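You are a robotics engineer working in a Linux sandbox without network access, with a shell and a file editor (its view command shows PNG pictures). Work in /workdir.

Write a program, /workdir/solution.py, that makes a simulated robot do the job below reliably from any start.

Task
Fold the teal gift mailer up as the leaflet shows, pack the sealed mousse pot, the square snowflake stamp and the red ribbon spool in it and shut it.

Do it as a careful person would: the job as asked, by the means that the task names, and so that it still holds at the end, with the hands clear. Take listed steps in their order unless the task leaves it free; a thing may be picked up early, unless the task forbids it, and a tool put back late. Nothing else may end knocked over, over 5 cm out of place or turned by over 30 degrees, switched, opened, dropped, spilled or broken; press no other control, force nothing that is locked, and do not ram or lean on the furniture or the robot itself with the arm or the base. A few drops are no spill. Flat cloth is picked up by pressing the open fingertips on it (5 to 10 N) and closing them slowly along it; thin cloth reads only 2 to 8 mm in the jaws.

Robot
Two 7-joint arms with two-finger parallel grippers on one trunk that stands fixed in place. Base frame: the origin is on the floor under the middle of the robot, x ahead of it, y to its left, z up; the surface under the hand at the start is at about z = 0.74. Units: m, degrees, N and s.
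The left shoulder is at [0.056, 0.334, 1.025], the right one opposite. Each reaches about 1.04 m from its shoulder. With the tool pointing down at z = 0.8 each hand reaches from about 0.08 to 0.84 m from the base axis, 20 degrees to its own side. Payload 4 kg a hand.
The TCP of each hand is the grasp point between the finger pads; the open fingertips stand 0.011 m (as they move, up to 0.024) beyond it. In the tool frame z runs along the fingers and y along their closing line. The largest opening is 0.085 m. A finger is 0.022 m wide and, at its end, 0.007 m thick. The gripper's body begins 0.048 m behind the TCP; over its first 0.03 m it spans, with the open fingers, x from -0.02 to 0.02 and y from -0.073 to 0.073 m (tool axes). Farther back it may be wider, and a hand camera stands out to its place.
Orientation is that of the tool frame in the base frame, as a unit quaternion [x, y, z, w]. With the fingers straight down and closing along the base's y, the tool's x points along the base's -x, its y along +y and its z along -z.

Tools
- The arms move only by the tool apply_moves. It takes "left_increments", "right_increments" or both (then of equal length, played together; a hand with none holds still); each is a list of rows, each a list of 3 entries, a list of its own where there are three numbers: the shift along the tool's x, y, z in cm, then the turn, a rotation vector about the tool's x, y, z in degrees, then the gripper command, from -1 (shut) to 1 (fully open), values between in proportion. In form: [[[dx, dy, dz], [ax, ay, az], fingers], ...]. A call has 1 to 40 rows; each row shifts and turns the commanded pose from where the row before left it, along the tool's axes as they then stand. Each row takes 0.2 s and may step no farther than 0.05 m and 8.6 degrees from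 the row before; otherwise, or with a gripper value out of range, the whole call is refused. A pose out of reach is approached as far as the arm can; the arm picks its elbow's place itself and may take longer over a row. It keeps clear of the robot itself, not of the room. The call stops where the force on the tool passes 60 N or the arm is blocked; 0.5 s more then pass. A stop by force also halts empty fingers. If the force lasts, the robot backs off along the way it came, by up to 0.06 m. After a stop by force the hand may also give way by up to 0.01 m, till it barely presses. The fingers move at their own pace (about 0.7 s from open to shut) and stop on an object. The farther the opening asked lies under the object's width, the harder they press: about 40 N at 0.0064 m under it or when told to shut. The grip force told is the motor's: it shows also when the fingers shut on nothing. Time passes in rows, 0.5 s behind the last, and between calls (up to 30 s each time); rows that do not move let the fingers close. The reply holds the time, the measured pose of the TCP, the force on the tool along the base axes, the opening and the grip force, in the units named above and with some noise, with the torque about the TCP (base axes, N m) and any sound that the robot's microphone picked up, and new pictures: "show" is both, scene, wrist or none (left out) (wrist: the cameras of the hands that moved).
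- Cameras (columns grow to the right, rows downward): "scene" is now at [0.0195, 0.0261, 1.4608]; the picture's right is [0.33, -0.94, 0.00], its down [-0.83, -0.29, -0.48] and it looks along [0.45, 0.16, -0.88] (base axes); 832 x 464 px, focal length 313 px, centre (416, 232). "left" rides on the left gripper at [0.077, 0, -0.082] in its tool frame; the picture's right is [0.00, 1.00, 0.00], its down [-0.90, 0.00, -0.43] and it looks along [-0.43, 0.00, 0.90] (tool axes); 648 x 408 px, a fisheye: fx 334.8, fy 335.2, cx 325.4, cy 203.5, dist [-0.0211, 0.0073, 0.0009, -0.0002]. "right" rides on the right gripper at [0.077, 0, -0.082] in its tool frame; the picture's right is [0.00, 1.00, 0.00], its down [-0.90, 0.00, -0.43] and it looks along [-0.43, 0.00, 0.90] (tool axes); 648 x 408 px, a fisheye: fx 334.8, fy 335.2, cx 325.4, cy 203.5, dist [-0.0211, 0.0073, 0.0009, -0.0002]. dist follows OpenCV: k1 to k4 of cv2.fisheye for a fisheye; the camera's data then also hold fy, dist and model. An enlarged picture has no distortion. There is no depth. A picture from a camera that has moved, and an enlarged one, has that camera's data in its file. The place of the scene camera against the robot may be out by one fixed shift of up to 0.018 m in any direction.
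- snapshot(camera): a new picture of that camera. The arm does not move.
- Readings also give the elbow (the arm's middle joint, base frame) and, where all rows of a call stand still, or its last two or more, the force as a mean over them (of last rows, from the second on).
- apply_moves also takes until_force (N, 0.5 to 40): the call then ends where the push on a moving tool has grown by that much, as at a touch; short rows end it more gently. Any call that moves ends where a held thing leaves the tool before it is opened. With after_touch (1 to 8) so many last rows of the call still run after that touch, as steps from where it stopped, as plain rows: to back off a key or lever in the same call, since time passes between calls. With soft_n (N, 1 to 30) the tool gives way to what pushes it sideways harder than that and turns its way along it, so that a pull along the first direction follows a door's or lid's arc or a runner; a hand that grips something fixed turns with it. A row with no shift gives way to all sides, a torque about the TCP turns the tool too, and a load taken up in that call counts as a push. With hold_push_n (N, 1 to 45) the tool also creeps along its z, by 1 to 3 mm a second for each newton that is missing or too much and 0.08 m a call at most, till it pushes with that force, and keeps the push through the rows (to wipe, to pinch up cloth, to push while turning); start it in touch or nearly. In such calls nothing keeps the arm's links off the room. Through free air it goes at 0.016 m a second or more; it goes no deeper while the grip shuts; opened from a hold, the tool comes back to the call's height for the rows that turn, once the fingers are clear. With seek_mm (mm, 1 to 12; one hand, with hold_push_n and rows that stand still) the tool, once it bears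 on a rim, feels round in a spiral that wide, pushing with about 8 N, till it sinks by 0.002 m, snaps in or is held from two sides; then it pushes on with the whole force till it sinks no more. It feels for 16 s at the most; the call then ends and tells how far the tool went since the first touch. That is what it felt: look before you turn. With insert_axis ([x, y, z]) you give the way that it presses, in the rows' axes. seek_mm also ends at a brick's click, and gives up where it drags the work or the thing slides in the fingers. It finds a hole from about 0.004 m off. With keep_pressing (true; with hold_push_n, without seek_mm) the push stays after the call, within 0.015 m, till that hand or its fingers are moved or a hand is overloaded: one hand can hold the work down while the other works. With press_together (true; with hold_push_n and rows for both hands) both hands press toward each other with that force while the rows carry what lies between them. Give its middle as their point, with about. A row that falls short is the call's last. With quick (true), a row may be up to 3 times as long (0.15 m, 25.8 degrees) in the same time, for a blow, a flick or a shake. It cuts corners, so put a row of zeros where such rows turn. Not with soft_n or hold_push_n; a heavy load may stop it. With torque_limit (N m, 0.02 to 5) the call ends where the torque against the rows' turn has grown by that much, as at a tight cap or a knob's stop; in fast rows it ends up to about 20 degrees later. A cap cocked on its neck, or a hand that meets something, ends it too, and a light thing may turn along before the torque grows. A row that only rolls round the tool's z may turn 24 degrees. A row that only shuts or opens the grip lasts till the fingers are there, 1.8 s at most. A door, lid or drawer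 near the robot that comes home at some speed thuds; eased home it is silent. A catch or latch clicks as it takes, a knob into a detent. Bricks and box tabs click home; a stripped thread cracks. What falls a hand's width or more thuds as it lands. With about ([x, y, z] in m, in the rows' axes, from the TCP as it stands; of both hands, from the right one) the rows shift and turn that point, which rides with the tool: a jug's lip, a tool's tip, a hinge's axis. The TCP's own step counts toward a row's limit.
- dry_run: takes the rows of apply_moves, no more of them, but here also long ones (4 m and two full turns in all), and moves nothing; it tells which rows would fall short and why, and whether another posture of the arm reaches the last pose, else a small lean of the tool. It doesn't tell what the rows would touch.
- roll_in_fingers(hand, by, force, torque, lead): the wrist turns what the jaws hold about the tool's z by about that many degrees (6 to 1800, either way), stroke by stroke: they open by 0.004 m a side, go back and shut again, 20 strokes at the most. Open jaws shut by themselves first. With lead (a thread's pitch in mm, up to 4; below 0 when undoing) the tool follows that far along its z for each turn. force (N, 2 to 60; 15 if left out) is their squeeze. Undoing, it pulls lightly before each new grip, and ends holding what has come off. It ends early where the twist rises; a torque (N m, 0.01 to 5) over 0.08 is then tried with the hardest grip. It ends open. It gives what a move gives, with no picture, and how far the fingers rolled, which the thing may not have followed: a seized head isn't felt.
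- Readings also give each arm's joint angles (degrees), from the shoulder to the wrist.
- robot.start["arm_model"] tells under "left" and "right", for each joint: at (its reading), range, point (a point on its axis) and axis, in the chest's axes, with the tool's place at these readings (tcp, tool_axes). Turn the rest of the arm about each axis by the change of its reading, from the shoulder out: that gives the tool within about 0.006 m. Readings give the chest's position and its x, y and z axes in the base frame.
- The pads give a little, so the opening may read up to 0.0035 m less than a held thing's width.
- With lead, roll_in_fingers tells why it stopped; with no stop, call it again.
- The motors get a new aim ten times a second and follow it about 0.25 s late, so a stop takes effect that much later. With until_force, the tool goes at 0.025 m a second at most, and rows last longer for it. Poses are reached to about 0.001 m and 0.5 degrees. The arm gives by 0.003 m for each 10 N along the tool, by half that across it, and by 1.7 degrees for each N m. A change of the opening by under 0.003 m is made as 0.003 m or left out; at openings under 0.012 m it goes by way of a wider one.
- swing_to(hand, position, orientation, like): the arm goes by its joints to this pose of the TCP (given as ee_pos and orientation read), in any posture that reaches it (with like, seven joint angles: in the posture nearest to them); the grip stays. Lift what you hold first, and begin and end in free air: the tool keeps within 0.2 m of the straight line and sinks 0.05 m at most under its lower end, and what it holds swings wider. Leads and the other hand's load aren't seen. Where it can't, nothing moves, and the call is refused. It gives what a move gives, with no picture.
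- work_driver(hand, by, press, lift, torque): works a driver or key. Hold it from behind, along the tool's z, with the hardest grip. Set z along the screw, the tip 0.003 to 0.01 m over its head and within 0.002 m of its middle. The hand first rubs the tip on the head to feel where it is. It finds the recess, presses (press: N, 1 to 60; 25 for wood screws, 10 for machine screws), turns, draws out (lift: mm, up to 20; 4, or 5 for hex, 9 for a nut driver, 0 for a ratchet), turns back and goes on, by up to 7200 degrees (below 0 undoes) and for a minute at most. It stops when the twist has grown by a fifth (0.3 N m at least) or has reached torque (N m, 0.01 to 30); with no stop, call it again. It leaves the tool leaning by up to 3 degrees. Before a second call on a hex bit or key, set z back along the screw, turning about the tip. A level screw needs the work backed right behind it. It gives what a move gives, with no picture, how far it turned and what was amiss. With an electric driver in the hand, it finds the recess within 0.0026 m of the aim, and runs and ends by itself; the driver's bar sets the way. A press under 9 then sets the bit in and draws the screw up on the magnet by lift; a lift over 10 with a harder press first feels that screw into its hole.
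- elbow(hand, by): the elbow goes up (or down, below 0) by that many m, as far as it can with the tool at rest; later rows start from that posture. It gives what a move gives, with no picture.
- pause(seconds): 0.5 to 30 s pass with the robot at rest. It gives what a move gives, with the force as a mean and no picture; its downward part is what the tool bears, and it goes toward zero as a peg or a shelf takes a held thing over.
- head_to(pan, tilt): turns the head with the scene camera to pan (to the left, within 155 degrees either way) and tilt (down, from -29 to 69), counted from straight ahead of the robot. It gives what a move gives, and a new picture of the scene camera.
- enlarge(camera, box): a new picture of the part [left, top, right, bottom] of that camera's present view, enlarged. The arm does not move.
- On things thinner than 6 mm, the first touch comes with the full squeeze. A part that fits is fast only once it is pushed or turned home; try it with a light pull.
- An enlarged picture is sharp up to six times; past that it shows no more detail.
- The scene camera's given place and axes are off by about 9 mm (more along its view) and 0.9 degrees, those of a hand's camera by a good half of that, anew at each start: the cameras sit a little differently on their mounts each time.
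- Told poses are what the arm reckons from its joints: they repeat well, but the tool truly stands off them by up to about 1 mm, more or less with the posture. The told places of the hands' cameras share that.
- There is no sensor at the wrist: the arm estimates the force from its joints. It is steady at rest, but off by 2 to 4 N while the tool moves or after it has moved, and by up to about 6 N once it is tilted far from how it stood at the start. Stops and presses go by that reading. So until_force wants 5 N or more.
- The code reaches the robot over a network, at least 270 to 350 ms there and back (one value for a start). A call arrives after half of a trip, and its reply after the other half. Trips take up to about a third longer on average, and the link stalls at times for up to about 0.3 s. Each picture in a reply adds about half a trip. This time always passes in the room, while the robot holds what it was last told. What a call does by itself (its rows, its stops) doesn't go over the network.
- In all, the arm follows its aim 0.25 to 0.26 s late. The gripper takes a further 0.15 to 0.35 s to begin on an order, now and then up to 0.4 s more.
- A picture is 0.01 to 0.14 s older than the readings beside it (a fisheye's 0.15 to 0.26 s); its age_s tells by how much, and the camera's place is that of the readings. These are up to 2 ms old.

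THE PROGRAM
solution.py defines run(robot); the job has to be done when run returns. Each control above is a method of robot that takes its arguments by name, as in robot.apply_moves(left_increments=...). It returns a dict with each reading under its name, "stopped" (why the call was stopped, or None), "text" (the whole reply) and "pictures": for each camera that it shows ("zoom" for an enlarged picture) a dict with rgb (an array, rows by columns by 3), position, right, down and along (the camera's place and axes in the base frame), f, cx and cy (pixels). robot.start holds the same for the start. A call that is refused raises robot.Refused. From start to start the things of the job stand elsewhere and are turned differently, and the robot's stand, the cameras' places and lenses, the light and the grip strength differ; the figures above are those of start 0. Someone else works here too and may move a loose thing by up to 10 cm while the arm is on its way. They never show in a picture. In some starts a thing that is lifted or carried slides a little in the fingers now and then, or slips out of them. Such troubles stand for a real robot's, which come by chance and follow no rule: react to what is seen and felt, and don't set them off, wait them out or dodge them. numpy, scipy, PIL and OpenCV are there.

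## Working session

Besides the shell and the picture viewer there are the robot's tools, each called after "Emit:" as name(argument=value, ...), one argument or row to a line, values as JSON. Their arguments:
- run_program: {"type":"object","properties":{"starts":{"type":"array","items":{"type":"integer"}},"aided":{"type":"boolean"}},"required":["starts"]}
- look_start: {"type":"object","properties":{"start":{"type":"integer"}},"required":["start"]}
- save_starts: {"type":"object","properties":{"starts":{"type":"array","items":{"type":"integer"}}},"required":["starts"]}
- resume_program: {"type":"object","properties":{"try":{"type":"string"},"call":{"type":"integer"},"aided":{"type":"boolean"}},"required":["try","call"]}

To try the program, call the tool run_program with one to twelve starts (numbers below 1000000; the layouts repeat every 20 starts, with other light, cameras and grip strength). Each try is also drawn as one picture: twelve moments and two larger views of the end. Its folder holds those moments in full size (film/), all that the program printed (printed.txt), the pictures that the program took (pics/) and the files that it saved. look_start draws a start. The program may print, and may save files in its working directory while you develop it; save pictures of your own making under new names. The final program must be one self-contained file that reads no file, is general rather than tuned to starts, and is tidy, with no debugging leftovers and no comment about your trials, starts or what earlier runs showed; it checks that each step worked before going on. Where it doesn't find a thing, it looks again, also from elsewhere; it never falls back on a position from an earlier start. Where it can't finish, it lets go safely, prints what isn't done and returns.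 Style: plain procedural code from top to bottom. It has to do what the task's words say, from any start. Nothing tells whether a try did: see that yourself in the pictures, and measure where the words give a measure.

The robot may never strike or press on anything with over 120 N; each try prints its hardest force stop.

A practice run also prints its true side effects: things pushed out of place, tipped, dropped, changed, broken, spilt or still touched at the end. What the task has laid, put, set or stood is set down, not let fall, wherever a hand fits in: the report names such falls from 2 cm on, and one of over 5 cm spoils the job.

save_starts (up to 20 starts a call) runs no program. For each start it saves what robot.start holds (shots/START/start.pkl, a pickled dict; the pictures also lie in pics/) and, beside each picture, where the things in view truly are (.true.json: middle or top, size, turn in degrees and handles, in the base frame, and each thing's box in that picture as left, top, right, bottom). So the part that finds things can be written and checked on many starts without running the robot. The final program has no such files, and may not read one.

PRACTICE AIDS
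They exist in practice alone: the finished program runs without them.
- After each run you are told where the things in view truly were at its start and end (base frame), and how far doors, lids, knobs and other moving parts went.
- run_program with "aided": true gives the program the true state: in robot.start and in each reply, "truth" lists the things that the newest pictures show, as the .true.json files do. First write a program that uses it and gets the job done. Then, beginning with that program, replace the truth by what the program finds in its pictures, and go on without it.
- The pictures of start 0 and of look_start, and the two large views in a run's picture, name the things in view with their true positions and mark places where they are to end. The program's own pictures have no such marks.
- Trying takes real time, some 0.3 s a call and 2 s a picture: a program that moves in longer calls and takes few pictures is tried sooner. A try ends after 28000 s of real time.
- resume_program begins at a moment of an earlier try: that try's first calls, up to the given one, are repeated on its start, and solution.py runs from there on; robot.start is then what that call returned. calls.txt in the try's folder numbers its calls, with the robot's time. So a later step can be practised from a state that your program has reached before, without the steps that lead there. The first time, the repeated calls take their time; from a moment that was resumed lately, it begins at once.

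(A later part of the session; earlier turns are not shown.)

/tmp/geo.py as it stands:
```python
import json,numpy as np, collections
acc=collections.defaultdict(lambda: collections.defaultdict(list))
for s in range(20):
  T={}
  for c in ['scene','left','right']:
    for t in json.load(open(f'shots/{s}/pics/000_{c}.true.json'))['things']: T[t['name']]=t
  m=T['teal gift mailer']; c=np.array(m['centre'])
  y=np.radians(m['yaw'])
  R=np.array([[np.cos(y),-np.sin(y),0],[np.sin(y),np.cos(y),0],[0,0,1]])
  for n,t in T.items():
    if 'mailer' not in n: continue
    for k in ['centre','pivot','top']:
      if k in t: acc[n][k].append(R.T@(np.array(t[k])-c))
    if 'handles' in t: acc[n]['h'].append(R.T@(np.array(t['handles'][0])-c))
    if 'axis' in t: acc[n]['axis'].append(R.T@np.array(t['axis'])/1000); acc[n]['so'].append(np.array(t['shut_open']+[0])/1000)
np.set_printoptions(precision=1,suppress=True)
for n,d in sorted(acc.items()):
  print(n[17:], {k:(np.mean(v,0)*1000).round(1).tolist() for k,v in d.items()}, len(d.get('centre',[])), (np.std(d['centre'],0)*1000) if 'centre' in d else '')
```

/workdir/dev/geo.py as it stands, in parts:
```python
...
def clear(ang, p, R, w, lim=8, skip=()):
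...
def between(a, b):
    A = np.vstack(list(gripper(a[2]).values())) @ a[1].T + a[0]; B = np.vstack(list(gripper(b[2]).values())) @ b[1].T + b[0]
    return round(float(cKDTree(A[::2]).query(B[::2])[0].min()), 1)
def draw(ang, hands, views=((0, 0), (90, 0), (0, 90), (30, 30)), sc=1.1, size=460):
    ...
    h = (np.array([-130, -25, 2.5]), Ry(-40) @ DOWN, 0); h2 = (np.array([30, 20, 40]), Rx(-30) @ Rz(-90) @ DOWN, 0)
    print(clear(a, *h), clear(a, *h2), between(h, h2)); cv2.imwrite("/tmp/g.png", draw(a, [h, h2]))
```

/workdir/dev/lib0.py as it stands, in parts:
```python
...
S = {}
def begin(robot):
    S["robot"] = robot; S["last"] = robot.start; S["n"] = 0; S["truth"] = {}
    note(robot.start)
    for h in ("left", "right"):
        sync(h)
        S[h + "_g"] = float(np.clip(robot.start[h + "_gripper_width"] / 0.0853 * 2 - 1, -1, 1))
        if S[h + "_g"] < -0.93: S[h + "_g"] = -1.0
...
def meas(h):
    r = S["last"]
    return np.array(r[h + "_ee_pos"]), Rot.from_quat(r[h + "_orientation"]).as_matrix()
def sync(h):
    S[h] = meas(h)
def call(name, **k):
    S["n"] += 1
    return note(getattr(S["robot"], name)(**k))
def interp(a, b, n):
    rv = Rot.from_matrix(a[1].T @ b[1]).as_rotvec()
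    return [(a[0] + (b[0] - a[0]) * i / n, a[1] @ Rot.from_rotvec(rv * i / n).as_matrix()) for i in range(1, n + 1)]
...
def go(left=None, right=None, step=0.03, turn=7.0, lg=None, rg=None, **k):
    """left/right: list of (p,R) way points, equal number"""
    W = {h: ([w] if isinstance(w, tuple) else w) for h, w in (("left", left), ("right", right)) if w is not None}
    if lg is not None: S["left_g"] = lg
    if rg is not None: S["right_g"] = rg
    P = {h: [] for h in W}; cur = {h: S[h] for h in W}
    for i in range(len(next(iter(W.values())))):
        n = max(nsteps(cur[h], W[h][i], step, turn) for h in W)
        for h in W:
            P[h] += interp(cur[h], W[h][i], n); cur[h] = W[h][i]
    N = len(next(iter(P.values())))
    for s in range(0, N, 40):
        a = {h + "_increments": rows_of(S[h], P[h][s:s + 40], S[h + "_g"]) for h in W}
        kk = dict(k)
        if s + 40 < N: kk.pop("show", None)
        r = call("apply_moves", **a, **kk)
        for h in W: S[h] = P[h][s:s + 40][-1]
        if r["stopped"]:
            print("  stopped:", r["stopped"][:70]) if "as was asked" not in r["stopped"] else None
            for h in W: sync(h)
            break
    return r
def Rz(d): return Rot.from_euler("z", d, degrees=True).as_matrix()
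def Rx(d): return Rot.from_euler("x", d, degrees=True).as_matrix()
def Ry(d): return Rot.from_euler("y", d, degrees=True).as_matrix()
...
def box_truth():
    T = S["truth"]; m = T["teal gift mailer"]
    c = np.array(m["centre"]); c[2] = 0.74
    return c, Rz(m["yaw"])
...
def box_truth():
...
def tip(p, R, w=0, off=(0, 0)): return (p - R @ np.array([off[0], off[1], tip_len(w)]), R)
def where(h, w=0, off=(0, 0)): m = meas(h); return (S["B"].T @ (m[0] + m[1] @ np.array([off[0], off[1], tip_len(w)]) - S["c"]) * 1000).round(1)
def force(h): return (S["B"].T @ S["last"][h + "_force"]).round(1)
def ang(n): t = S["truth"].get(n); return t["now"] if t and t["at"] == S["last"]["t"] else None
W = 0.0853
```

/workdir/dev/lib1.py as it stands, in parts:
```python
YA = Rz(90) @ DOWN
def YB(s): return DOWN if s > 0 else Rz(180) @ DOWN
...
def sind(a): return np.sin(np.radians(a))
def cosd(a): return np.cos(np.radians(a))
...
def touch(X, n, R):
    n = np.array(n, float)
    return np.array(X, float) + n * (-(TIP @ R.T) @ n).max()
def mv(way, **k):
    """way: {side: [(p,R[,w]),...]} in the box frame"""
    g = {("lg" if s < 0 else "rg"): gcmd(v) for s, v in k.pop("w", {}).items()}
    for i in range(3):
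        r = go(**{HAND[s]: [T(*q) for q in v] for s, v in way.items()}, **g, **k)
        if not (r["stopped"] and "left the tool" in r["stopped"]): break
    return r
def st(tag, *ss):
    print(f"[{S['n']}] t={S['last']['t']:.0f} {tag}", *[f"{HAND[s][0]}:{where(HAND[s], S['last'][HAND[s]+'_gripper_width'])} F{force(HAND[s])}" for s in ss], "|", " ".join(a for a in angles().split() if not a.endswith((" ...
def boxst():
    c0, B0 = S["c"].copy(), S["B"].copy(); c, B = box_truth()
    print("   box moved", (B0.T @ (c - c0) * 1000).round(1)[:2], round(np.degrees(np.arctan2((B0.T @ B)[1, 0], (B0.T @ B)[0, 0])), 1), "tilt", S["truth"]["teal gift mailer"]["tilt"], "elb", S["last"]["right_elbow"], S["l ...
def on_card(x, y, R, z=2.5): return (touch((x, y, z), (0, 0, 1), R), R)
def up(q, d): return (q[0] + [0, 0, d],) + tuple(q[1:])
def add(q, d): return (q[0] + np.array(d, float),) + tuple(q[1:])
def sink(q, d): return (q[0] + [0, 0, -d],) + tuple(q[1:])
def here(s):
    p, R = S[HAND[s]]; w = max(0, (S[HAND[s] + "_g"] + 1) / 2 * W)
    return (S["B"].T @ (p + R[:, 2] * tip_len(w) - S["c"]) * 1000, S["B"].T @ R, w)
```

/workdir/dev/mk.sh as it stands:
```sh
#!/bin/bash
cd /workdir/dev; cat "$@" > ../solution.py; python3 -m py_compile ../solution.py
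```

```bash
cd /workdir/dev
python3 - <<'EOF'
s=open('lib0.py').read()
s=s.replace('''        if r["stopped"]:
            print''','''        for h in W:
            e = np.linalg.norm(meas(h)[0] - S[h][0]) * 1000; f = np.linalg.norm(r[h + "_force"]); ea = np.degrees(Rot.from_matrix(meas(h)[1].T @ S[h][1]).magnitude())
            if not r["stopped"] and (e > 4 + f / 1.1 or ea > 6):
                print(f"  SHORT [{S['n']}] {h} by {e:.0f}mm {ea:.0f}deg F={f:.0f} q={r[h + '_joint angles']}"); sync(h)
        if r["stopped"]:
            print''')
open('lib0.py','w').write(s)
EOF
cat > sA.py <<'EOF'
def yaw_of(B): return np.degrees(np.arctan2(B[1, 0], B[0, 0]))
def stage_A(goal):
    for i in range(3):
        c, B = box_truth(); d = -90 - yaw_of(B); shift = np.r_[goal, 0.74] - c
        if abs(d) < 3 and np.linalg.norm(shift) < 0.01: break
        at = (-122, 0); R = YB(-1)
        mv({-1: [((*at, 60), R, W), ((*at, 10), R, W)]}, w={-1: W}, step=0.04, turn=8)
        mv({-1: [((*at, -5), R, W)]}, step=0.004)
        way = [tip(c + shift * k + Rz(d * k) @ B @ np.r_[at, -5] / 1000, Rz(d * k) @ B @ R, W) for k in np.linspace(0, 1, 5)[1:]]
        go(left=way, step=0.02, turn=5); st("dragged", -1)
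        for j in range(2): go(left=(way[-1][0] + [0, 0, 0.06], way[-1][1]))
        c, B = box_truth(); print("A", c, yaw_of(B))
EOF
cat > sB.py <<'EOF'
def stage_B():
    box_truth()
    hold = (np.array([0, 20, 7.0]), Rx(-25) @ YA, W)
    def pusher(a, over):
        x = np.interp(a, (40, 90), (25, 55)); R = Ry(np.interp(a, (40, 90), (0, 25))) @ Rx(np.interp(a, (0, 90, 140), (-2, 6, 4))) @ YA
        if a <= 60:
            r = 58.7 - over
            z = 1.25 + r * sind(a) - np.interp(a, (0, 40, 60), (2.25, 1, 8))
            return (np.array([x, -56.5 - r * cosd(a) - 11, z]), R)
        n = np.array([0, -sind(a), -cosd(a)])
        return (touch(np.array([x, -56.5 - 45 * cosd(a), 1.25 + 45 * sind(a)]) + n * (1.25 - over), n, R), R)
    start = (np.array([25, -133, -1.0]), pusher(0, 0)[1])
    mv({-1: [up(hold, 80), up(hold, 12)], 1: [up(start, 80), up(start, 12)]}, w={1: 0, -1: W}, step=0.04, turn=8)
    mv({-1: [sink(hold, 14)], 1: [start]}, step=0.004); st("hold", 1, -1)
    mv({-1: [add(hold, (0, -8, -14))], 1: [pusher(0, 14)]}, step=0.003); st("in", 1, -1)
    A = (4, 8, 12, 16, 20, 25, 30, 40)
    mv({-1: [add(hold, (0, np.interp(a, (20, 40), (-8, -2)), -14)) for a in A], 1: [pusher(a, np.interp(a, (20, 40), (14, 6))) for a in A]}, step=0.004); st("40", 1, -1)
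    for A in ((50, 60, 70, 80, 90), (100, 110, 120, 130, 140)):
        mv({1: [pusher(a, 3) for a in A]}, step=0.01); st(A[-1], 1, -1)
    call("pause", seconds=5); st("dwell", 1)
    mv({1: [pusher(a, 0) for a in (125, 110, 95, 80, 65)]}, step=0.015); st("let go", 1)
    mv({1: [add(pusher(65, 0), (20, -15, 90))], -1: [up(hold, 90)]}); boxst()
EOF
cat > sC.py <<'EOF'
def stage_C():
    box_truth()
    hold = on_card(20, 10, Ry(35) @ YA)
    e = np.array([-0.34, 0.94, 0])
    def pusher(a, over):
        R = Ry(-np.interp(a, (10, 40, 100, 130), (0, 30, 30, 10))) @ Rz(np.interp(a, (0, 40), (20, 0))) @ Rx(np.interp(a, (0, 40, 90, 130), (2, 0, -6, 0))) @ YA
        x = np.interp(a, (100, 125), (-103, -50)); r = np.interp(a, (0, 40, 80, 100, 130, 140), (153, 153, 140, 135, 110, 90))
        if a <= 60:
            E = np.array([x, 56.5 + (153 - over) * cosd(a), 1.25 + (153 - over) * sind(a) - np.interp(a, (0, 20, 60), (2.25, 3, 14))])
            return (E + R[:, 0] * -11, R)
        n = np.array([0, sind(a), -cosd(a)])
        return (touch(np.array([x, 56.5 + r * cosd(a), 1.25 + r * sind(a)]) + n * (1.25 - over), n, R), R)
    start = add(pusher(0, 0), e * 7)
    mv({1: [up(hold, 90), up(hold, 12)], -1: [up(start, 90), up(start, 12)]}, w={1: 0, -1: 0}, step=0.04, turn=8)
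    mv({1: [sink(hold, 14)], -1: [start]}, step=0.004); st("hold", 1, -1)
    mv({-1: [pusher(0, 8)]}, step=0.003); st("in", 1, -1)
    for A in ((2, 4, 7, 10), (15, 20, 30, 40), (50, 60, 70, 80)):
        mv({-1: [pusher(a, np.interp(a, (15, 50), (8, 0))) for a in A]}, step=0.01); st(A[-1], 1, -1)
    call("pause", seconds=2)
    mv({-1: [pusher(a, 0) for a in (70, 61)]}, step=0.015); st("back", -1)
    h2 = on_card(135, 0, Ry(40) @ YA)
    mv({1: [up(hold, 12), up(h2, 12)]}); mv({1: [sink(h2, 12)]}, step=0.004); st("hold2", 1, -1); boxst()
    for A in ((70, 80, 90, 100), (110, 120, 130), (135, 140)):
        mv({-1: [pusher(a, 0) for a in A]}, step=0.015); st(A[-1], 1, -1)
    call("pause", seconds=5); st("dwell", -1)
    mv({-1: [pusher(a, 0) for a in (130, 120, 110, 100, 90, 80, 70)]}, step=0.025); st("let go", -1)
    mv({-1: [add(pusher(70, 0), (-80, 0, 40))], 1: [up(h2, 60)]}); boxst()
EOF
cat > m.py <<'EOF'
def run(robot):
    begin(robot)
    stage_A((0.43, 0.15))
    stage_B()
    call("snapshot", camera="scene")
    stage_C()
    call("snapshot", camera="scene"); st("end")
EOF
./mk.sh lib0.py lib1.py sA.py sB.py sC.py m.py
```

```text
(no output)
```

Emit:
run_program(
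  starts=[7],
  aided=true,
)

```text
start 7: the program ran to its end; ended at 75 s after 32 calls; force stops 0; side effects: none; picture: runs/019_start7/film.png
truly, at the start (base frame, m): teal gift mailer middle [0.424, 0.186, 0.741], turned -78.0 degrees; sealed mousse pot middle [0.374, -0.161, 0.752], turned -96.0 degrees; teal gift mailer inside top [0.428, 0.187, 0.743], turned -78.0 degrees; square snowflake stamp middle [0.442, -0.169, 0.752], turned -80.0 degrees; red ribbon spool middle [0.557, -0.13, 0.751], turned -77.0 degrees; teal gift mailer left lid wing middle [0.569, 0.323, 0.741], turned to 0.0 degrees (shut 90.0, open 0.0); teal gift mailer left back ear middle [0.482, 0.316, 0.741], turned to 0.0 degrees (shut 90.0, open 0.0); teal gift mailer lid middle [0.59, 0.222, 0.741], turned to -0.0 degrees (shut 90.0, open 0.0); teal gift mailer back wall middle [0.508, 0.204, 0.741], turned to -0.0 degrees (shut 90.0, open 0.0); teal gift mailer left outer wall middle [0.398, 0.306, 0.741], turned to -0.0 degrees (shut 90.0, open 0.0); teal gift mailer tuck flap middle [0.668, 0.239, 0.741], turned to -0.0 degrees (shut 90.0, open 0.0); teal gift mailer left wall top middle [0.391, 0.337, 0.741], turned to 0.0 degrees (shut 90.0, open 0.0); teal gift mailer left inner wall middle [0.385, 0.368, 0.741], turned to 0.0 degrees (shut 90.0, open 0.0); teal gift mailer right lid wing middle [0.612, 0.121, 0.741], turned to 0.0 degrees (shut 90.0, open 0.0); teal gift mailer right back ear middle [0.531, 0.092, 0.741], turned to 0.0 degrees (shut 90.0, open 0.0); teal gift mailer left front ear middle [0.318, 0.28, 0.741], turned to -0.0 degrees (shut 90.0, open 0.0)
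truly, at the end (base frame, m): teal gift mailer middle [0.427, 0.151, 0.742], turned -88.0 degrees; sealed mousse pot middle [0.374, -0.161, 0.752], turned -96.0 degrees; teal gift mailer inside top [0.431, 0.152, 0.743], turned -88.0 degrees; square snowflake stamp middle [0.442, -0.169, 0.752], turned -80.0 degrees; red ribbon spool middle [0.557, -0.13, 0.751], turned -77.0 degrees; teal gift mailer right wall top middle [0.433, -0.003, 0.742], turned to 0.4 degrees (shut 90.0, open 0.0); teal gift mailer right outer wall middle [0.432, 0.029, 0.742], turned to -0.0 degrees (shut 90.0, open 0.0); teal gift mailer right inner wall middle [0.434, -0.035, 0.742], turned to 0.0 degrees (shut 90.0, open 0.0); teal gift mailer right back ear middle [0.515, 0.04, 0.742], turned to 0.0 degrees (shut 90.0, open 0.0); teal gift mailer right front ear middle [0.347, 0.033, 0.742], turned to 0.0 degrees (shut 90.0, open 0.0); teal gift mailer back wall middle [0.512, 0.155, 0.742], turned to -0.0 degrees (shut 90.0, open 0.0); teal gift mailer front wall middle [0.341, 0.148, 0.742], turned to 0.1 degrees (shut 90.0, open 0.0); teal gift mailer right lid wing middle [0.601, 0.055, 0.742], turned to 0.0 degrees (shut 90.0, open 0.0); teal gift mailer left back ear middle [0.506, 0.27, 0.742], turned to 0.1 degrees (shut 90.0, open 0.0); teal gift mailer left lid wing middle [0.593, 0.261, 0.742], turned to 0.4 degrees (shut 90.0, open 0.0); teal gift mailer left inner wall middle [0.419, 0.338, 0.742], turned to 0.0 degrees (shut 90.0, open 0.0)
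truly, parts that move: teal gift mailer left lid wing turns from 90 (shut) to 0 (open) degrees: 0 at the start, 0 to 4 on the way, 0.4 at the end; teal gift mailer left back ear turns from 90 (shut) to 0 (open) degrees: 0 at the start, 0 to 0.1 on the way, 0.1 at the end; teal gift mailer lid turns from 90 (shut) to 0 (open) degrees: -0 at the start, -0 to 5.7 on the way, 0.2 at the end; teal gift mailer back wall turns from 90 (shut) to 0 (open) degrees: -0 at the start, -0 to 5.5 on the way, -0 at the end; teal gift mailer left outer wall turns from 90 (shut) to 0 (open) degrees: -0 at the start, -0 to 0.1 on the way, 0 at the end; teal gift mailer tuck flap turns from 90 (shut) to 0 (open) degrees: -0 at the start, -0 to -0 on the way, 0 at the end; teal gift mailer left wall top turns from 90 (shut) to 0 (open) degrees: 0 at the start, 0 to 0.2 on the way, 0.2 at the end; teal gift mailer left inner wall turns from 90 (shut) to 0 (open) degrees: 0 at the start, 0 to 0 on the way, 0 at the end
[3] t=7 dragged l:[-85.   22.2   2.1] F[-6.2 -2.8 14.7] | 
A [0.4268 0.1526 0.74  ] -89.2931739110715
[7] t=15 hold r:[  25.5 -133.    -0. ] F[-0.8  1.7  1.6] l:[ 0.3 20.5  6.7] F[-5.2 -6.  31.6] | 
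[8] t=17 in r:[  24.7 -125.9    0.2] F[  1.5 -17.4   5.6] l:[ 0.3 20.4  6.5] F[-3.9  6.6 30.3] | 
[9] t=21 40 r:[  24.8 -108.3   35.6] F[ 0.   2.4 -0.8] l:[ 0.8 21.5  6.5] F[-4.6 -3.1 31.7] | 
[10] t=23 90 r:[ 55.5 -65.9  46.9] F[0.7 1.8 0.7] l:[ 0.9 21.5  6.5] F[-4.8 -3.1 32. ] | 
[11] t=25 140 r:[ 55.5 -25.3  35.3] F[1.  0.7 1.4] l:[ 0.9 21.5  6.5] F[-4.5 -3.2 32. ] | 
[12] t=31 dwell r:[ 55.5 -25.7  35.5] F[1.3 0.7 1.4] | 
[13] t=33 let go r:[ 40.7 -89.6  36. ] F[-0.1  1.2  0.5] | 
   box moved [0.6 1.6] 0.6 tilt 0 elb [0.282, -0.2389, 1.3709] [0.4151, 0.3971, 1.2409]
[17] t=40 hold r:[19.4 11.2  3.8] F[ 5.8 -2.4 22.1] l:[-108.6  226.4    0.1] F[-0.8 -0.7  3. ] | 
[18] t=42 in r:[19.5 10.   3.9] F[ 7.2 -4.2 23.2] l:[-110.4  217.4    0.9] F[-3.7  9.6 -0.3] | 
[19] t=43 10 r:[19.6  9.9  3.9] F[ 7.2 -4.3 23.2] l:[-109.9  215.1   25.6] F[-5.   9.  -0.6] | Llidwing=4 lid=6 back=6
[20] t=46 40 r:[19.6  9.9  3.9] F[ 7.4 -4.2 23.4] l:[-102.2  182.6   89.9] F[-0.4  1.2 -0.3] | 
[21] t=49 80 r:[19.5  9.9  3.9] F[ 6.8 -4.  22.8] l:[-103.4   94.7  136.6] F[-2.2 -1.2 -0.3] | 
[23] t=54 back l:[-103.2  141.7  121. ] F[-1.4  0.4 -0.2] | 
[25] t=58 hold2 r:[134.7   0.4   4.8] F[ 6.5 -2.7 24.6] l:[-103.4  141.8  120.5] F[-1.3  0.8  0.1] | 
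   box moved [-0.1 -1.5] 0.9 tilt 0 elb [0.4229, -0.4289, 1.213] [0.3249, 0.595, 1.217]
[26] t=60 100 r:[134.7  -0.2   4.8] F[ 6.6 -2.6 24.7] l:[-102.7   45.4  136.1] F[-0.9 -0.1 -0.9] | 
[27] t=63 130 r:[134.7  -0.1   4.8] F[ 6.1 -2.5 24.2] l:[-50.8  -5.8  92.6] F[-1.1  1.9  1.2] | 
[28] t=64 140 r:[134.7  -0.1   4.8] F[ 6.6 -2.6 24.5] l:[-50.   -6.6  66. ] F[-1.9  1.5  1.8] | 
[29] t=70 dwell l:[-50.   -6.8  65.9] F[-1.7  1.6  1.9] | 
[30] t=73 let go l:[-103.7  120.3  130.4] F[-0.6 -2.5 -0.6] | 
   box moved [ 0.7 -0.3] -0.0 tilt 0 elb [0.4001, -0.4559, 1.238] [0.2669, 0.632, 1.2328]
[32] t=75 end |
```

```bash
cd /workdir/dev; cat > e7.py <<'EOF'
def run(robot):
    begin(robot); box_truth()
    R = Rx(-2) @ YA
    def pusher(a, over):
        r = 58.7 - over
        return (np.array([25, -56.5 - r * cosd(a) - 11, -1 + r * sind(a)]), R)
    start = (np.array([25, -133, -1.0]), R)
    for over, A, step in ((14, (1, 2, 3, 4, 6, 8, 12, 16), 0.004), (14, (8, 16), 0.001), (14, (8, 16), 0.003), (20, (8, 16), 0.003)):
        mv({1: [up(start, 20)]}); mv({1: [start]}, step=0.004); box_truth()
        r = mv({1: [pusher(0, over)]}, step=0.003); st("in", 1); print(Rot.from_matrix(meas("right")[1] @ S["right"][1].T).as_rotvec() * 57.3)
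        for a in A:
            mv({1: [pusher(a, over)]}, step=step); st(a, 1)
            if a > 3 and ang("front wall") < 1: break
        mv({1: [pusher(16, -8)]})
EOF
./mk.sh lib0.py lib1.py e7.py
```

```text
(no output)
```

Emit:
resume_program(
  try="runs/019_start7",
  call=7,
  aided=true,
)

```text
start 7: the program ran to its end; ended at 56 s after 26 calls; force stops 0; side effects: sampler is still touched; picture: runs/020_start7/film.png
truly, at the start (base frame, m): teal gift mailer middle [0.424, 0.186, 0.741], turned -78.0 degrees; sealed mousse pot middle [0.374, -0.161, 0.752], turned -96.0 degrees; teal gift mailer inside top [0.428, 0.187, 0.743], turned -78.0 degrees; square snowflake stamp middle [0.442, -0.169, 0.752], turned -80.0 degrees; red ribbon spool middle [0.557, -0.13, 0.751], turned -77.0 degrees; teal gift mailer left lid wing middle [0.569, 0.323, 0.741], turned to 0.0 degrees (shut 90.0, open 0.0); teal gift mailer left back ear middle [0.482, 0.316, 0.741], turned to 0.0 degrees (shut 90.0, open 0.0); teal gift mailer lid middle [0.59, 0.222, 0.741], turned to -0.0 degrees (shut 90.0, open 0.0); teal gift mailer back wall middle [0.508, 0.204, 0.741], turned to -0.0 degrees (shut 90.0, open 0.0); teal gift mailer left outer wall middle [0.398, 0.306, 0.741], turned to -0.0 degrees (shut 90.0, open 0.0); teal gift mailer tuck flap middle [0.668, 0.239, 0.741], turned to -0.0 degrees (shut 90.0, open 0.0); teal gift mailer left wall top middle [0.391, 0.337, 0.741], turned to 0.0 degrees (shut 90.0, open 0.0); teal gift mailer left inner wall middle [0.385, 0.368, 0.741], turned to 0.0 degrees (shut 90.0, open 0.0); teal gift mailer right lid wing middle [0.612, 0.121, 0.741], turned to 0.0 degrees (shut 90.0, open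 0.0); teal gift mailer right back ear middle [0.531, 0.092, 0.741], turned to 0.0 degrees (shut 90.0, open 0.0); teal gift mailer left front ear middle [0.318, 0.28, 0.741], turned to -0.0 degrees (shut 90.0, open 0.0)
truly, at the end (base frame, m): teal gift mailer middle [0.446, 0.149, 0.741], turned -84.0 degrees; sealed mousse pot middle [0.374, -0.161, 0.752], turned -96.0 degrees; teal gift mailer inside top [0.45, 0.15, 0.743], turned -84.0 degrees; square snowflake stamp middle [0.442, -0.169, 0.752], turned -80.0 degrees; red ribbon spool middle [0.557, -0.13, 0.751], turned -77.0 degrees; teal gift mailer front wall middle [0.362, 0.14, 0.742], turned to 0.0 degrees (shut 90.0, open 0.0); teal gift mailer back wall middle [0.532, 0.158, 0.742], turned to 0.0 degrees (shut 90.0, open 0.0); teal gift mailer right front ear middle [0.375, 0.026, 0.742], turned to 0.0 degrees (shut 90.0, open 0.0); teal gift mailer left outer wall middle [0.434, 0.271, 0.742], turned to 0.1 degrees (shut 90.0, open 0.0); teal gift mailer right outer wall middle [0.459, 0.028, 0.742], turned to 0.0 degrees (shut 90.0, open 0.0); teal gift mailer left back ear middle [0.518, 0.272, 0.742], turned to 0.1 degrees (shut 90.0, open 0.0); teal gift mailer right back ear middle [0.542, 0.044, 0.742], turned to 0.1 degrees (shut 90.0, open 0.0); teal gift mailer left front ear middle [0.351, 0.255, 0.742], turned to 0.1 degrees (shut 90.0, open 0.0); teal gift mailer left wall top middle [0.43, 0.303, 0.742], turned to 0.2 degrees (shut 90.0, open 0.0); teal gift mailer lid middle [0.615, 0.167, 0.742], turned to -0.0 degrees (shut 90.0, open 0.0); teal gift mailer right wall top middle [0.463, -0.005, 0.742], turned to 0.0 degrees (shut 90.0, open 0.0)
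truly, parts that move: teal gift mailer left lid wing turns from 90 (shut) to 0 (open) degrees: 0 at the start, 0 to 0 on the way, 0 at the end; teal gift mailer left back ear turns from 90 (shut) to 0 (open) degrees: 0 at the start, 0 to 0.1 on the way, 0.1 at the end; teal gift mailer lid turns from 90 (shut) to 0 (open) degrees: -0 at the start, -0 to -0 on the way, -0 at the end; teal gift mailer back wall turns from 90 (shut) to 0 (open) degrees: -0 at the start, -0 to -0 on the way, 0 at the end; teal gift mailer left outer wall turns from 90 (shut) to 0 (open) degrees: -0 at the start, -0 to 0.1 on the way, 0.1 at the end; teal gift mailer tuck flap turns from 90 (shut) to 0 (open) degrees: -0 at the start, -0 to -0 on the way, -0 at the end; teal gift mailer left wall top turns from 90 (shut) to 0 (open) degrees: 0 at the start, 0 to 0.2 on the way, 0.2 at the end; teal gift mailer left inner wall turns from 90 (shut) to 0 (open) degrees: 0 at the start, 0 to 0 on the way, 0 at the end
[3] t=21 in r:[  23.8 -120.7    0.1] F[ 1.9 -9.9  4.6] | 
[0.0148 0.5207 0.3241]
[4] t=22 1 r:[  23.8 -120.7    0.1] F[ 1.8 -9.7  4.9] | 
[5] t=22 2 r:[  23.8 -120.6    0.1] F[ 0.8 -9.4  2.8] | 
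[6] t=24 3 r:[  24.  -120.4    0.2] F[ 0.5 -9.   1. ] | 
[7] t=24 4 r:[  24.1 -120.3    0.8] F[ 1.2 -8.7  0.4] | front=1
[11] t=31 in r:[  23.2 -123.2    0.2] F[  2.6 -15.3   7.1] | 
[0.0208 0.8644 0.5003]
[12] t=33 8 r:[  23.7 -122.7    2.9] F[  0.8 -12.9   0.2] | front=3
[13] t=36 16 r:[  24.5 -121.6    8.7] F[  0.8 -13.4  -0.7] | front=9
[17] t=42 in r:[  23.  -126.     0.3] F[  0.8 -18.4   6. ] | 
[0.028  1.2114 0.7807]
[18] t=44 8 r:[  24.3 -122.7    3.4] F[ -1.3 -14.1  -0.5] | front=3
[19] t=45 16 r:[  24.1 -111.1   11.5] F[-0.1  0.7  0.1] | 
[23] t=52 in r:[  22.8 -119.     0.1] F[ -0.3 -17.3   5.5] | 
[-0.0714  1.0937  0.7351]
[24] t=53 8 r:[  24.2 -117.     2.6] F[  0.7 -14.1  -1.1] | front=2
[25] t=54 16 r:[  24.3 -116.3    8. ] F[  0.9 -14.3  -1.2] | front=7
```

```bash
cd /workdir/dev; cat > e7.py <<'EOF'
def run(robot):
    begin(robot); box_truth()
    hold = (np.array([0, 45, 7.0]), Rx(-30) @ YA, W)
    mv({-1: [up(here(-1), 25), up(hold, 12)], 1: [up(here(1), 30)]}); mv({-1: [sink(hold, 15)]}, step=0.004)
    for tilt, F, step in ((10, 9, 0.003), (10, 13, 0.003), (10, 17, 0.003), (3, 13, 0.003), (18, 9, 0.003), (18, 13, 0.003), (10, 13, 0.006)):
        box_truth()
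        R = Rx(tilt) @ YB(1)
        def pusher(z, over, R=R):
            a = np.degrees(np.arcsin(max(z, 0) / 58.7))
            return (np.array([20, -56.5 - 58.7 * cosd(a) + over, z]) + R[:, 1] * W * 500, R, W)
        z0 = 4 * sind(tilt) - 1
        mv({1: [pusher(20, -5)]}, w={1: W}, turn=8); mv({1: [pusher(z0, -5)]}, step=0.005); f0 = force("right")
        over = F / 1.4
        for i in range(3):
            mv({1: [pusher(z0, over)]}, step=0.003); f = f0[1] - force("right")[1]
            if f > F - 1: break
            over += (F - f) / 1.0
        w0 = where("right", W, (0, -W / 2)); print("tilt", tilt, "F", F, "over", round(over, 1), w0, force("right") - f0, S["last"]["right_gripper_width"])
        mv({1: [pusher(7, over), pusher(13, over)]}, step=step); a = ang("front wall"); w1 = where("right", W, (0, -W / 2))
        print("    ", w1, force("right") - f0, "front", a, "slip", round(w1[2] - w0[2] - 58.7 * sind(a), 1))
        mv({1: [pusher(13, -6)]})
EOF
./mk.sh lib0.py lib1.py e7.py
```

```text
(no output)
```

Emit:
resume_program(
  try="runs/019_start7",
  call=7,
  aided=true,
)

```text
start 7: the program crashed; ended at 15 s after 0 calls; force stops 0; side effects: sampler is still touched; picture: runs/021_start7/film.png
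truly, at the start (base frame, m): teal gift mailer middle [0.424, 0.186, 0.741], turned -78.0 degrees; sealed mousse pot middle [0.374, -0.161, 0.752], turned -96.0 degrees; teal gift mailer inside top [0.428, 0.187, 0.743], turned -78.0 degrees; square snowflake stamp middle [0.442, -0.169, 0.752], turned -80.0 degrees; red ribbon spool middle [0.557, -0.13, 0.751], turned -77.0 degrees; teal gift mailer left lid wing middle [0.569, 0.323, 0.741], turned to 0.0 degrees (shut 90.0, open 0.0); teal gift mailer left back ear middle [0.482, 0.316, 0.741], turned to 0.0 degrees (shut 90.0, open 0.0); teal gift mailer lid middle [0.59, 0.222, 0.741], turned to -0.0 degrees (shut 90.0, open 0.0); teal gift mailer back wall middle [0.508, 0.204, 0.741], turned to -0.0 degrees (shut 90.0, open 0.0); teal gift mailer left outer wall middle [0.398, 0.306, 0.741], turned to -0.0 degrees (shut 90.0, open 0.0); teal gift mailer tuck flap middle [0.668, 0.239, 0.741], turned to -0.0 degrees (shut 90.0, open 0.0); teal gift mailer left wall top middle [0.391, 0.337, 0.741], turned to 0.0 degrees (shut 90.0, open 0.0); teal gift mailer left inner wall middle [0.385, 0.368, 0.741], turned to 0.0 degrees (shut 90.0, open 0.0); teal gift mailer right lid wing middle [0.612, 0.121, 0.741], turned to 0.0 degrees (shut 90.0, open 0.0); teal gift mailer right back ear middle [0.531, 0.092, 0.741], turned to 0.0 degrees (shut 90.0, open 0.0); teal gift mailer left front ear middle [0.318, 0.28, 0.741], turned to -0.0 degrees (shut 90.0, open 0.0)
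truly, at the end (base frame, m): teal gift mailer middle [0.427, 0.153, 0.741], turned -89.0 degrees; sealed mousse pot middle [0.374, -0.161, 0.752], turned -96.0 degrees; teal gift mailer inside top [0.431, 0.153, 0.743], turned -89.0 degrees; square snowflake stamp middle [0.442, -0.169, 0.752], turned -80.0 degrees; red ribbon spool middle [0.557, -0.13, 0.751], turned -77.0 degrees; teal gift mailer front wall middle [0.342, 0.152, 0.742], turned to 0.0 degrees (shut 90.0, open 0.0); teal gift mailer back wall middle [0.513, 0.154, 0.741], turned to -0.0 degrees (shut 90.0, open 0.0); teal gift mailer right front ear middle [0.344, 0.037, 0.742], turned to 0.0 degrees (shut 90.0, open 0.0); teal gift mailer right outer wall middle [0.428, 0.03, 0.742], turned to 0.0 degrees (shut 90.0, open 0.0); teal gift mailer left outer wall middle [0.425, 0.275, 0.741], turned to 0.0 degrees (shut 90.0, open 0.0); teal gift mailer right back ear middle [0.512, 0.039, 0.742], turned to 0.0 degrees (shut 90.0, open 0.0); teal gift mailer left back ear middle [0.51, 0.268, 0.742], turned to 0.0 degrees (shut 90.0, open 0.0); teal gift mailer lid middle [0.596, 0.155, 0.742], turned to 0.0 degrees (shut 90.0, open 0.0); teal gift mailer left front ear middle [0.341, 0.266, 0.742], turned to 0.0 degrees (shut 90.0, open 0.0); teal gift mailer right wall top middle [0.429, -0.002, 0.742], turned to 0.0 degrees (shut 90.0, open 0.0); teal gift mailer left wall top middle [0.425, 0.307, 0.742], turned to 0.2 degrees (shut 90.0, open 0.0)
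truly, parts that move: teal gift mailer left lid wing turns from 90 (shut) to 0 (open) degrees: 0 at the start, 0 to 0 on the way, 0 at the end; teal gift mailer left back ear turns from 90 (shut) to 0 (open) degrees: 0 at the start, 0 to 0 on the way, 0 at the end; teal gift mailer lid turns from 90 (shut) to 0 (open) degrees: -0 at the start, -0 to -0 on the way, 0 at the end; teal gift mailer back wall turns from 90 (shut) to 0 (open) degrees: -0 at the start, -0 to -0 on the way, -0 at the end; teal gift mailer left outer wall turns from 90 (shut) to 0 (open) degrees: -0 at the start, -0 to -0 on the way, 0 at the end; teal gift mailer tuck flap turns from 90 (shut) to 0 (open) degrees: -0 at the start, -0 to -0 on the way, -0 at the end; teal gift mailer left wall top turns from 90 (shut) to 0 (open) degrees: 0 at the start, 0 to 0.2 on the way, 0.2 at the end; teal gift mailer left inner wall turns from 90 (shut) to 0 (open) degrees: 0 at the start, 0 to 0 on the way, 0 at the end
Traceback (most recent call last):
  File "solution.py", line 135, in run
    mv({-1: [up(here(-1), 25), up(hold, 12)], 1: [up(here(1), 30)]}); mv({-1: [sink(hold, 15)]}, step=0.004)
    ~~^^^^^^^^^^^^^^^^^^^^^^^^^^^^^^^^^^^^^^^^^^^^^^^^^^^^^^^^^^^^^^
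  File "solution.py", line 117, in mv
    r = go(**{HAND[s]: [T(*q) for q in v] for s, v in way.items()}, **g, **k)
  File "solution.py", line 43, in go
    n = max(nsteps(cur[h], W[h][i], step, turn) for h in W)
  File "solution.py", line 43, in <genexpr>
    n = max(nsteps(cur[h], W[h][i], step, turn) for h in W)
                           ~~~~^^^
IndexError: list index out of range
```

```bash
cd /workdir/dev; python3 - <<'EOF'
s=open('lib0.py').read()
s=s.replace('''    if lg is not None: S["left_g"]''','''    m = max(len(v) for v in W.values()); W = {h: list(v) + [v[-1]] * (m - len(v)) for h, v in W.items()}
    if lg is not None: S["left_g"]''')
open('lib0.py','w').write(s)
s=open('e7.py').read()
s=s.replace('''mv({-1: [up(here(-1), 25), up(hold, 12)], 1: [up(here(1), 30)]});''','''mv({-1: [up(here(-1), 30)], 1: [up(here(1), 30)]}); sync("left"); sync("right"); mv({-1: [up(hold, 12)]});''')
open('e7.py','w').write(s)
EOF
./mk.sh lib0.py lib1.py e7.py
```

```text
(no output)
```

Emit:
resume_program(
  try="runs/019_start7",
  call=7,
  aided=true,
)

```text
start 7: the program ran to its end; ended at 82 s after 44 calls; force stops 0; side effects: sampler is still touched; picture: runs/022_start7/film.png
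truly, at the start (base frame, m): teal gift mailer middle [0.424, 0.186, 0.741], turned -78.0 degrees; sealed mousse pot middle [0.374, -0.161, 0.752], turned -96.0 degrees; teal gift mailer inside top [0.428, 0.187, 0.743], turned -78.0 degrees; square snowflake stamp middle [0.442, -0.169, 0.752], turned -80.0 degrees; red ribbon spool middle [0.557, -0.13, 0.751], turned -77.0 degrees; teal gift mailer left lid wing middle [0.569, 0.323, 0.741], turned to 0.0 degrees (shut 90.0, open 0.0); teal gift mailer left back ear middle [0.482, 0.316, 0.741], turned to 0.0 degrees (shut 90.0, open 0.0); teal gift mailer lid middle [0.59, 0.222, 0.741], turned to -0.0 degrees (shut 90.0, open 0.0); teal gift mailer back wall middle [0.508, 0.204, 0.741], turned to -0.0 degrees (shut 90.0, open 0.0); teal gift mailer left outer wall middle [0.398, 0.306, 0.741], turned to -0.0 degrees (shut 90.0, open 0.0); teal gift mailer tuck flap middle [0.668, 0.239, 0.741], turned to -0.0 degrees (shut 90.0, open 0.0); teal gift mailer left wall top middle [0.391, 0.337, 0.741], turned to 0.0 degrees (shut 90.0, open 0.0); teal gift mailer left inner wall middle [0.385, 0.368, 0.741], turned to 0.0 degrees (shut 90.0, open 0.0); teal gift mailer right lid wing middle [0.612, 0.121, 0.741], turned to 0.0 degrees (shut 90.0, open 0.0); teal gift mailer right back ear middle [0.531, 0.092, 0.741], turned to 0.0 degrees (shut 90.0, open 0.0); teal gift mailer left front ear middle [0.318, 0.28, 0.741], turned to -0.0 degrees (shut 90.0, open 0.0)
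truly, at the end (base frame, m): teal gift mailer middle [0.435, 0.151, 0.742], turned -88.0 degrees; sealed mousse pot middle [0.374, -0.161, 0.752], turned -96.0 degrees; teal gift mailer inside top [0.439, 0.151, 0.743], turned -88.0 degrees; square snowflake stamp middle [0.442, -0.169, 0.752], turned -80.0 degrees; red ribbon spool middle [0.557, -0.13, 0.751], turned -77.0 degrees; teal gift mailer front wall middle [0.35, 0.148, 0.742], turned to 0.5 degrees (shut 90.0, open 0.0); teal gift mailer back wall middle [0.521, 0.154, 0.741], turned to -0.0 degrees (shut 90.0, open 0.0); teal gift mailer right front ear middle [0.355, 0.033, 0.742], turned to -0.0 degrees (shut 90.0, open 0.0); teal gift mailer right back ear middle [0.523, 0.039, 0.742], turned to 0.1 degrees (shut 90.0, open 0.0); teal gift mailer lid middle [0.604, 0.157, 0.742], turned to 0.2 degrees (shut 90.0, open 0.0); teal gift mailer left back ear middle [0.515, 0.269, 0.742], turned to 0.2 degrees (shut 90.0, open 0.0); teal gift mailer right outer wall middle [0.439, 0.029, 0.742], turned to 0.2 degrees (shut 90.0, open 0.0); teal gift mailer left outer wall middle [0.431, 0.274, 0.742], turned to 0.2 degrees (shut 90.0, open 0.0); teal gift mailer left front ear middle [0.347, 0.263, 0.742], turned to -0.0 degrees (shut 90.0, open 0.0); teal gift mailer right wall top middle [0.44, -0.004, 0.742], turned to -0.1 degrees (shut 90.0, open 0.0); teal gift mailer right lid wing middle [0.609, 0.054, 0.742], turned to 0.0 degrees (shut 90.0, open 0.0)
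truly, parts that move: teal gift mailer left lid wing turns from 90 (shut) to 0 (open) degrees: 0 at the start, 0 to 0.1 on the way, 0.1 at the end; teal gift mailer left back ear turns from 90 (shut) to 0 (open) degrees: 0 at the start, 0 to 0.2 on the way, 0.2 at the end; teal gift mailer lid turns from 90 (shut) to 0 (open) degrees: -0 at the start, -0 to 0.2 on the way, 0.2 at the end; teal gift mailer back wall turns from 90 (shut) to 0 (open) degrees: -0 at the start, -0 to 2.6 on the way, -0 at the end; teal gift mailer left outer wall turns from 90 (shut) to 0 (open) degrees: -0 at the start, -0 to 0.6 on the way, 0.2 at the end; teal gift mailer tuck flap turns from 90 (shut) to 0 (open) degrees: -0 at the start, -0 to -0 on the way, -0 at the end; teal gift mailer left wall top turns from 90 (shut) to 0 (open) degrees: 0 at the start, 0 to 0.2 on the way, 0.2 at the end; teal gift mailer left inner wall turns from 90 (shut) to 0 (open) degrees: 0 at the start, 0 to 0 on the way, 0 at the end
  SHORT [1] left by 14mm 0deg F=2 q=[-8.5, 66.2, -54.4, 82.6, 36.1, 75.9, 129.2]
tilt 10 F 9 over 7.7 [  19.2 -113.9    0.5] [-0.3 -8.9  1.5] 0.0856
     [  20.2 -111.1   10.9] [ 0.  -7.4 -2.9] front 2.7 slip 7.6
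tilt 10 F 13 over 12.3 [  19.  -112.1    0.4] [ -0.2 -12.2   0.2] 0.0856
     [  19.6 -110.6   11.3] [ -0.7 -11.8  -3.9] front 3.9 slip 6.9
tilt 10 F 17 over 13.6 [  18.8 -114.1    0.5] [  0.3 -16.9   1.2] 0.0856
     [  19.9 -110.7   10.4] [  0.3 -14.6  -4.8] front 5.0 slip 4.8
tilt 3 F 13 over 10.4 [  19.2 -114.8    0.1] [  1.3 -13.3   2.4] 0.0856
     [  19.6 -113.8   11. ] [  1.4 -12.5  -2.9] front 5.2 slip 5.6
tilt 18 F 9 over 6.4 [  19.2 -113.9    1.3] [  0.3 -11.2   0.5] 0.0856
     [  19.3 -113.    11.4] [  0.4 -11.6  -4.5] front 4.1 slip 5.9
tilt 18 F 13 over 10.5 [  19.1 -113.8    1.1] [  2.1 -13.1   1.3] 0.0856
     [  19.4 -112.9   11.2] [  0.6 -13.3  -3.9] front 5.2 slip 4.8
tilt 10 F 13 over 10.5 [  19.6 -113.9    0.4] [  1.6 -13.1   1.3] 0.0856
     [  19.5 -113.3   11.3] [  0.2 -12.5  -2.8] front 5.1 slip 5.7
```

```bash
cd /workdir/dev
cat >> lib1.py <<'EOF'
def rot(axis, a): return Rot.from_rotvec(np.array(axis, float) * np.radians(a)).as_matrix()
Z = np.array([0, 0, 1.0])
def hook(H, d, r, a, R, depth, over, w=W):
    """inner tip edge of the outer finger on the panel hinged at H (edge r along d), raised by a"""
    d = np.array(d, float); rad = lambda t: d * cosd(t) + Z * sind(t)
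    n = d * sind(a) - Z * cosd(a)
    E = np.r_[H, 1.25] + rad(a) * r + n * 1.25
    tilt = np.degrees(np.arctan2(-R[:, 2] @ d, -R[2, 2]))
    X = E - depth * rad(max(a, 90 - tilt)) - over * rad(min(a, 30)) * 1.0
    return (X - R[:, 1] * np.sign(R[:, 1] @ d) * w * 500, R, w)
EOF
cat > sB.py <<'EOF'
def B_push(a, over):
    R = Ry(np.interp(a, (45, 90), (0, 18))) @ Rx(14) @ YB(1)
    return hook((np.interp(a, (45, 90), (25, 55)), -56.5), (0, -1, 0), 58.7, a, R, np.interp(a, (0, 35, 70), (0.3, 0.3, 13)), over)
def B_hold(): return on_card(0, 15, Ry(-33) @ Rx(-8) @ YA)
def stage_B():
    box_truth(); hold = B_hold(); start = B_push(0, -7)
    mv({-1: [up(hold, 80), up(hold, 12)], 1: [up(start, 80), up(start, 12)]}, w={1: W, -1: 0}, step=0.04, turn=8)
    mv({-1: [sink(hold, 19)], 1: [start]}, step=0.004); st("hold", 1, -1)
    mv({-1: [add(hold, (0, -7, -19))], 1: [B_push(0, 11)]}, step=0.003); st("in", 1, -1)
    for A in ((4, 8, 12, 16), (20, 25, 30, 35, 40), (50, 60, 70, 80, 90), (100, 110, 120, 130, 140)):
        mv({-1: [add(hold, (0, np.interp(a, (25, 50), (-7, -2)), -19)) for a in A], 1: [B_push(a, np.interp(a, (25, 50), (11, 3))) for a in A]}, step=0.004 if A[0] < 45 else 0.01); st(A[-1], 1, -1)
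    call("pause", seconds=5); st("dwell", 1)
    mv({1: [B_push(a, 0) for a in (125, 110, 95, 80, 65)]}, step=0.015); st("let go", 1)
    mv({1: [add(B_push(65, 0), (20, -10, 70))], -1: [up(hold, 90)]}); boxst()
EOF
cat > sC.py <<'EOF'
def C_push(a, over):
    R = Ry(-np.interp(a, (45, 80), (0, 12))) @ Rz(np.interp(a, (45, 80), (20, 0))) @ Rx(-np.interp(a, (90, 130), (8, 18))) @ YB(-1)
    return hook((-107, 56.5), (0, 1, 0), 151.7, a, R, np.interp(a, (0, 35, 70, 140), (0.6, 0.6, 18, 25)), over)
def C_hold(): return on_card(10, 10, Ry(33) @ YA)
def C_hold2(): return on_card(138, 0, Ry(38) @ YA)
def stage_C():
    box_truth(); hold = C_hold(); start = C_push(0, -7)
    mv({1: [up(hold, 90), up(hold, 12)], -1: [up(start, 90), up(start, 12)]}, w={1: 0, -1: W}, step=0.04, turn=8)
    mv({1: [sink(hold, 14)], -1: [start]}, step=0.004); st("hold", 1, -1)
    mv({-1: [C_push(0, 7)]}, step=0.003); st("in", 1, -1)
    for A in ((2, 4, 7, 10), (15, 20, 25), (30, 35, 40), (50, 60, 70, 80)):
        mv({-1: [C_push(a, np.interp(a, (25, 50), (7, 0))) for a in A]}, step=0.01); st(A[-1], 1, -1)
    call("pause", seconds=2)
    mv({-1: [C_push(a, 0) for a in (70, 60, 50)]}, step=0.02); st("back", -1)
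    h2 = C_hold2()
    mv({1: [up(hold, 12), up(h2, 12)]}); mv({1: [sink(h2, 12)]}, step=0.004); st("hold2", 1, -1); boxst()
    for A in ((60, 70, 80, 90, 100), (110, 120, 130), (135, 140), (145,)):
        mv({-1: [C_push(a, 0) for a in A]}, step=0.02); st(A[-1], 1, -1)
    call("pause", seconds=5); st("dwell", -1)
    mv({-1: [C_push(a, 0) for a in (130, 120, 110, 100, 90, 80, 75)]}, step=0.025); st("let go", -1)
    mv({-1: [add(C_push(75, 0), (-70, 0, 20))], 1: [up(h2, 60)]}); boxst()
EOF
cat > chk.py <<'EOF'
import geo, cv2, numpy as np
for f in ("lib0.py", "lib1.py", "sA.py", "sB.py", "sC.py", "sD.py", "sE.py", "sF.py", "sG.py", "sH.py"):
    try: src = open(f).read()
    except FileNotFoundError: continue
    exec(src)
def mm(q): return (np.array(q[0], float), q[1], (q[2] * 1000 if len(q) > 2 else 0))
def rep(tag, ang, *qs, lim=6):
    print(tag, *[geo.clear(ang, *mm(q), lim=lim) for q in qs], geo.between(mm(qs[0]), mm(qs[1])) if len(qs) > 1 else "")
def pic(ang, *qs, name="/tmp/g.png"): cv2.imwrite(name, geo.draw(ang, [mm(q) for q in qs]))
EOF
python3 -c "
exec(open('chk.py').read())
for a in (0,30,45,70,90,120,140): rep(a,dict(front=a),B_push(a,0),B_hold())
for a in (0,30,45,60,80): rep(a,dict(front=84,back=a),C_push(a,0),C_hold())
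for a in (80,100,120,140): rep(a,dict(front=84,back=a),C_push(a,0),C_hold2())
"
```

```text
0 {'padM/front': 0.3, 'fol/table': 3.4} {'padP/base': -1.2, 'padM/base': 2.2, 'fol/table': 3.4, 'fol/base': 0.9} 13.2
30 {'padM/front': 0.1} {'padP/base': -1.2, 'padM/base': 2.2, 'fol/table': 3.4, 'fol/base': 0.9} 8.9
45 {'padM/front': 0.3} {'padP/base': -1.2, 'padM/base': 2.2, 'fol/table': 3.4, 'fol/base': 0.9} 0.8
70 {'padM/front': -0.5, 'fol/front': 5.9} {'padP/base': -1.2, 'padM/base': 2.2, 'fol/table': 3.4, 'fol/base': 0.9} 26.9
90 {'padM/front': -0.1} {'padP/base': -1.2, 'padM/base': 2.2, 'fol/table': 3.4, 'fol/base': 0.9} 49.7
120 {'padM/front': -1.1} {'padP/base': -1.2, 'padM/base': 2.2, 'fol/table': 3.4, 'fol/base': 0.9} 43.5
140 {'padM/front': -1.2} {'padP/base': -1.2, 'padM/base': 2.2, 'fol/table': 3.4, 'fol/base': 0.9} 35.5
0 {'padM/Lwing': -0.9, 'fol/table': 4.5} {'padP/base': 2.2, 'padM/base': -1.1, 'fol/table': 3.5, 'fol/base': 1.0} 110.2
30 {'padM/Lwing': -1.2} {'padP/base': 2.2, 'padM/base': -1.1, 'fol/table': 3.5, 'fol/base': 1.0} 98.2
45 {'padM/Lwing': -1.2} {'padP/base': 2.2, 'padM/base': -1.1, 'fol/table': 3.5, 'fol/base': 1.0} 90.2
60 {'padM/Lwing': -0.2} {'padP/base': 2.2, 'padM/base': -1.1, 'fol/table': 3.5, 'fol/base': 1.0} 92.2
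80 {'padM/Lwing': -0.5, 'fol/Lwing': 6.0} {'padP/base': 2.2, 'padM/base': -1.1, 'fol/table': 3.5, 'fol/base': 1.0, 'body/lid': 4.3, 'body/Rwing': 4.1} 111.2
80 {'padM/Lwing': -0.5, 'fol/Lwing': 6.0} {'padP/Router': 2.5, 'padM/Router': -1.0, 'padM/Rtop': 5.3, 'fol/table': 2.5, 'fol/Router': 1.0, 'fol/Rtop': 0.0, 'fol/Rinner': 4.3} 224.6
100 {'padM/Lwing': -0.5} {'padP/Router': 2.5, 'padM/Router': -1.0, 'padM/Rtop': 5.3, 'fol/table': 2.5, 'fol/Router': 1.0, 'fol/Rtop': 0.0, 'fol/Rinner': 4.3} 219.8
120 {'padM/Lwing': -1.2} {'padP/Router': 2.5, 'padM/Router': -1.0, 'padM/Rtop': 5.3, 'fol/table': 2.5, 'fol/Router': 1.0, 'fol/Rtop': 0.0, 'fol/Rinner': 4.3} 210.2
140 {'padM/Lwing': -1.2} {'padP/Router': 2.5, 'padM/Router': -1.0, 'padM/Rtop': 5.3, 'fol/table': 2.5, 'fol/Router': 1.0, 'fol/Rtop': 0.0, 'fol/Rinner': 4.3} 198.1
```

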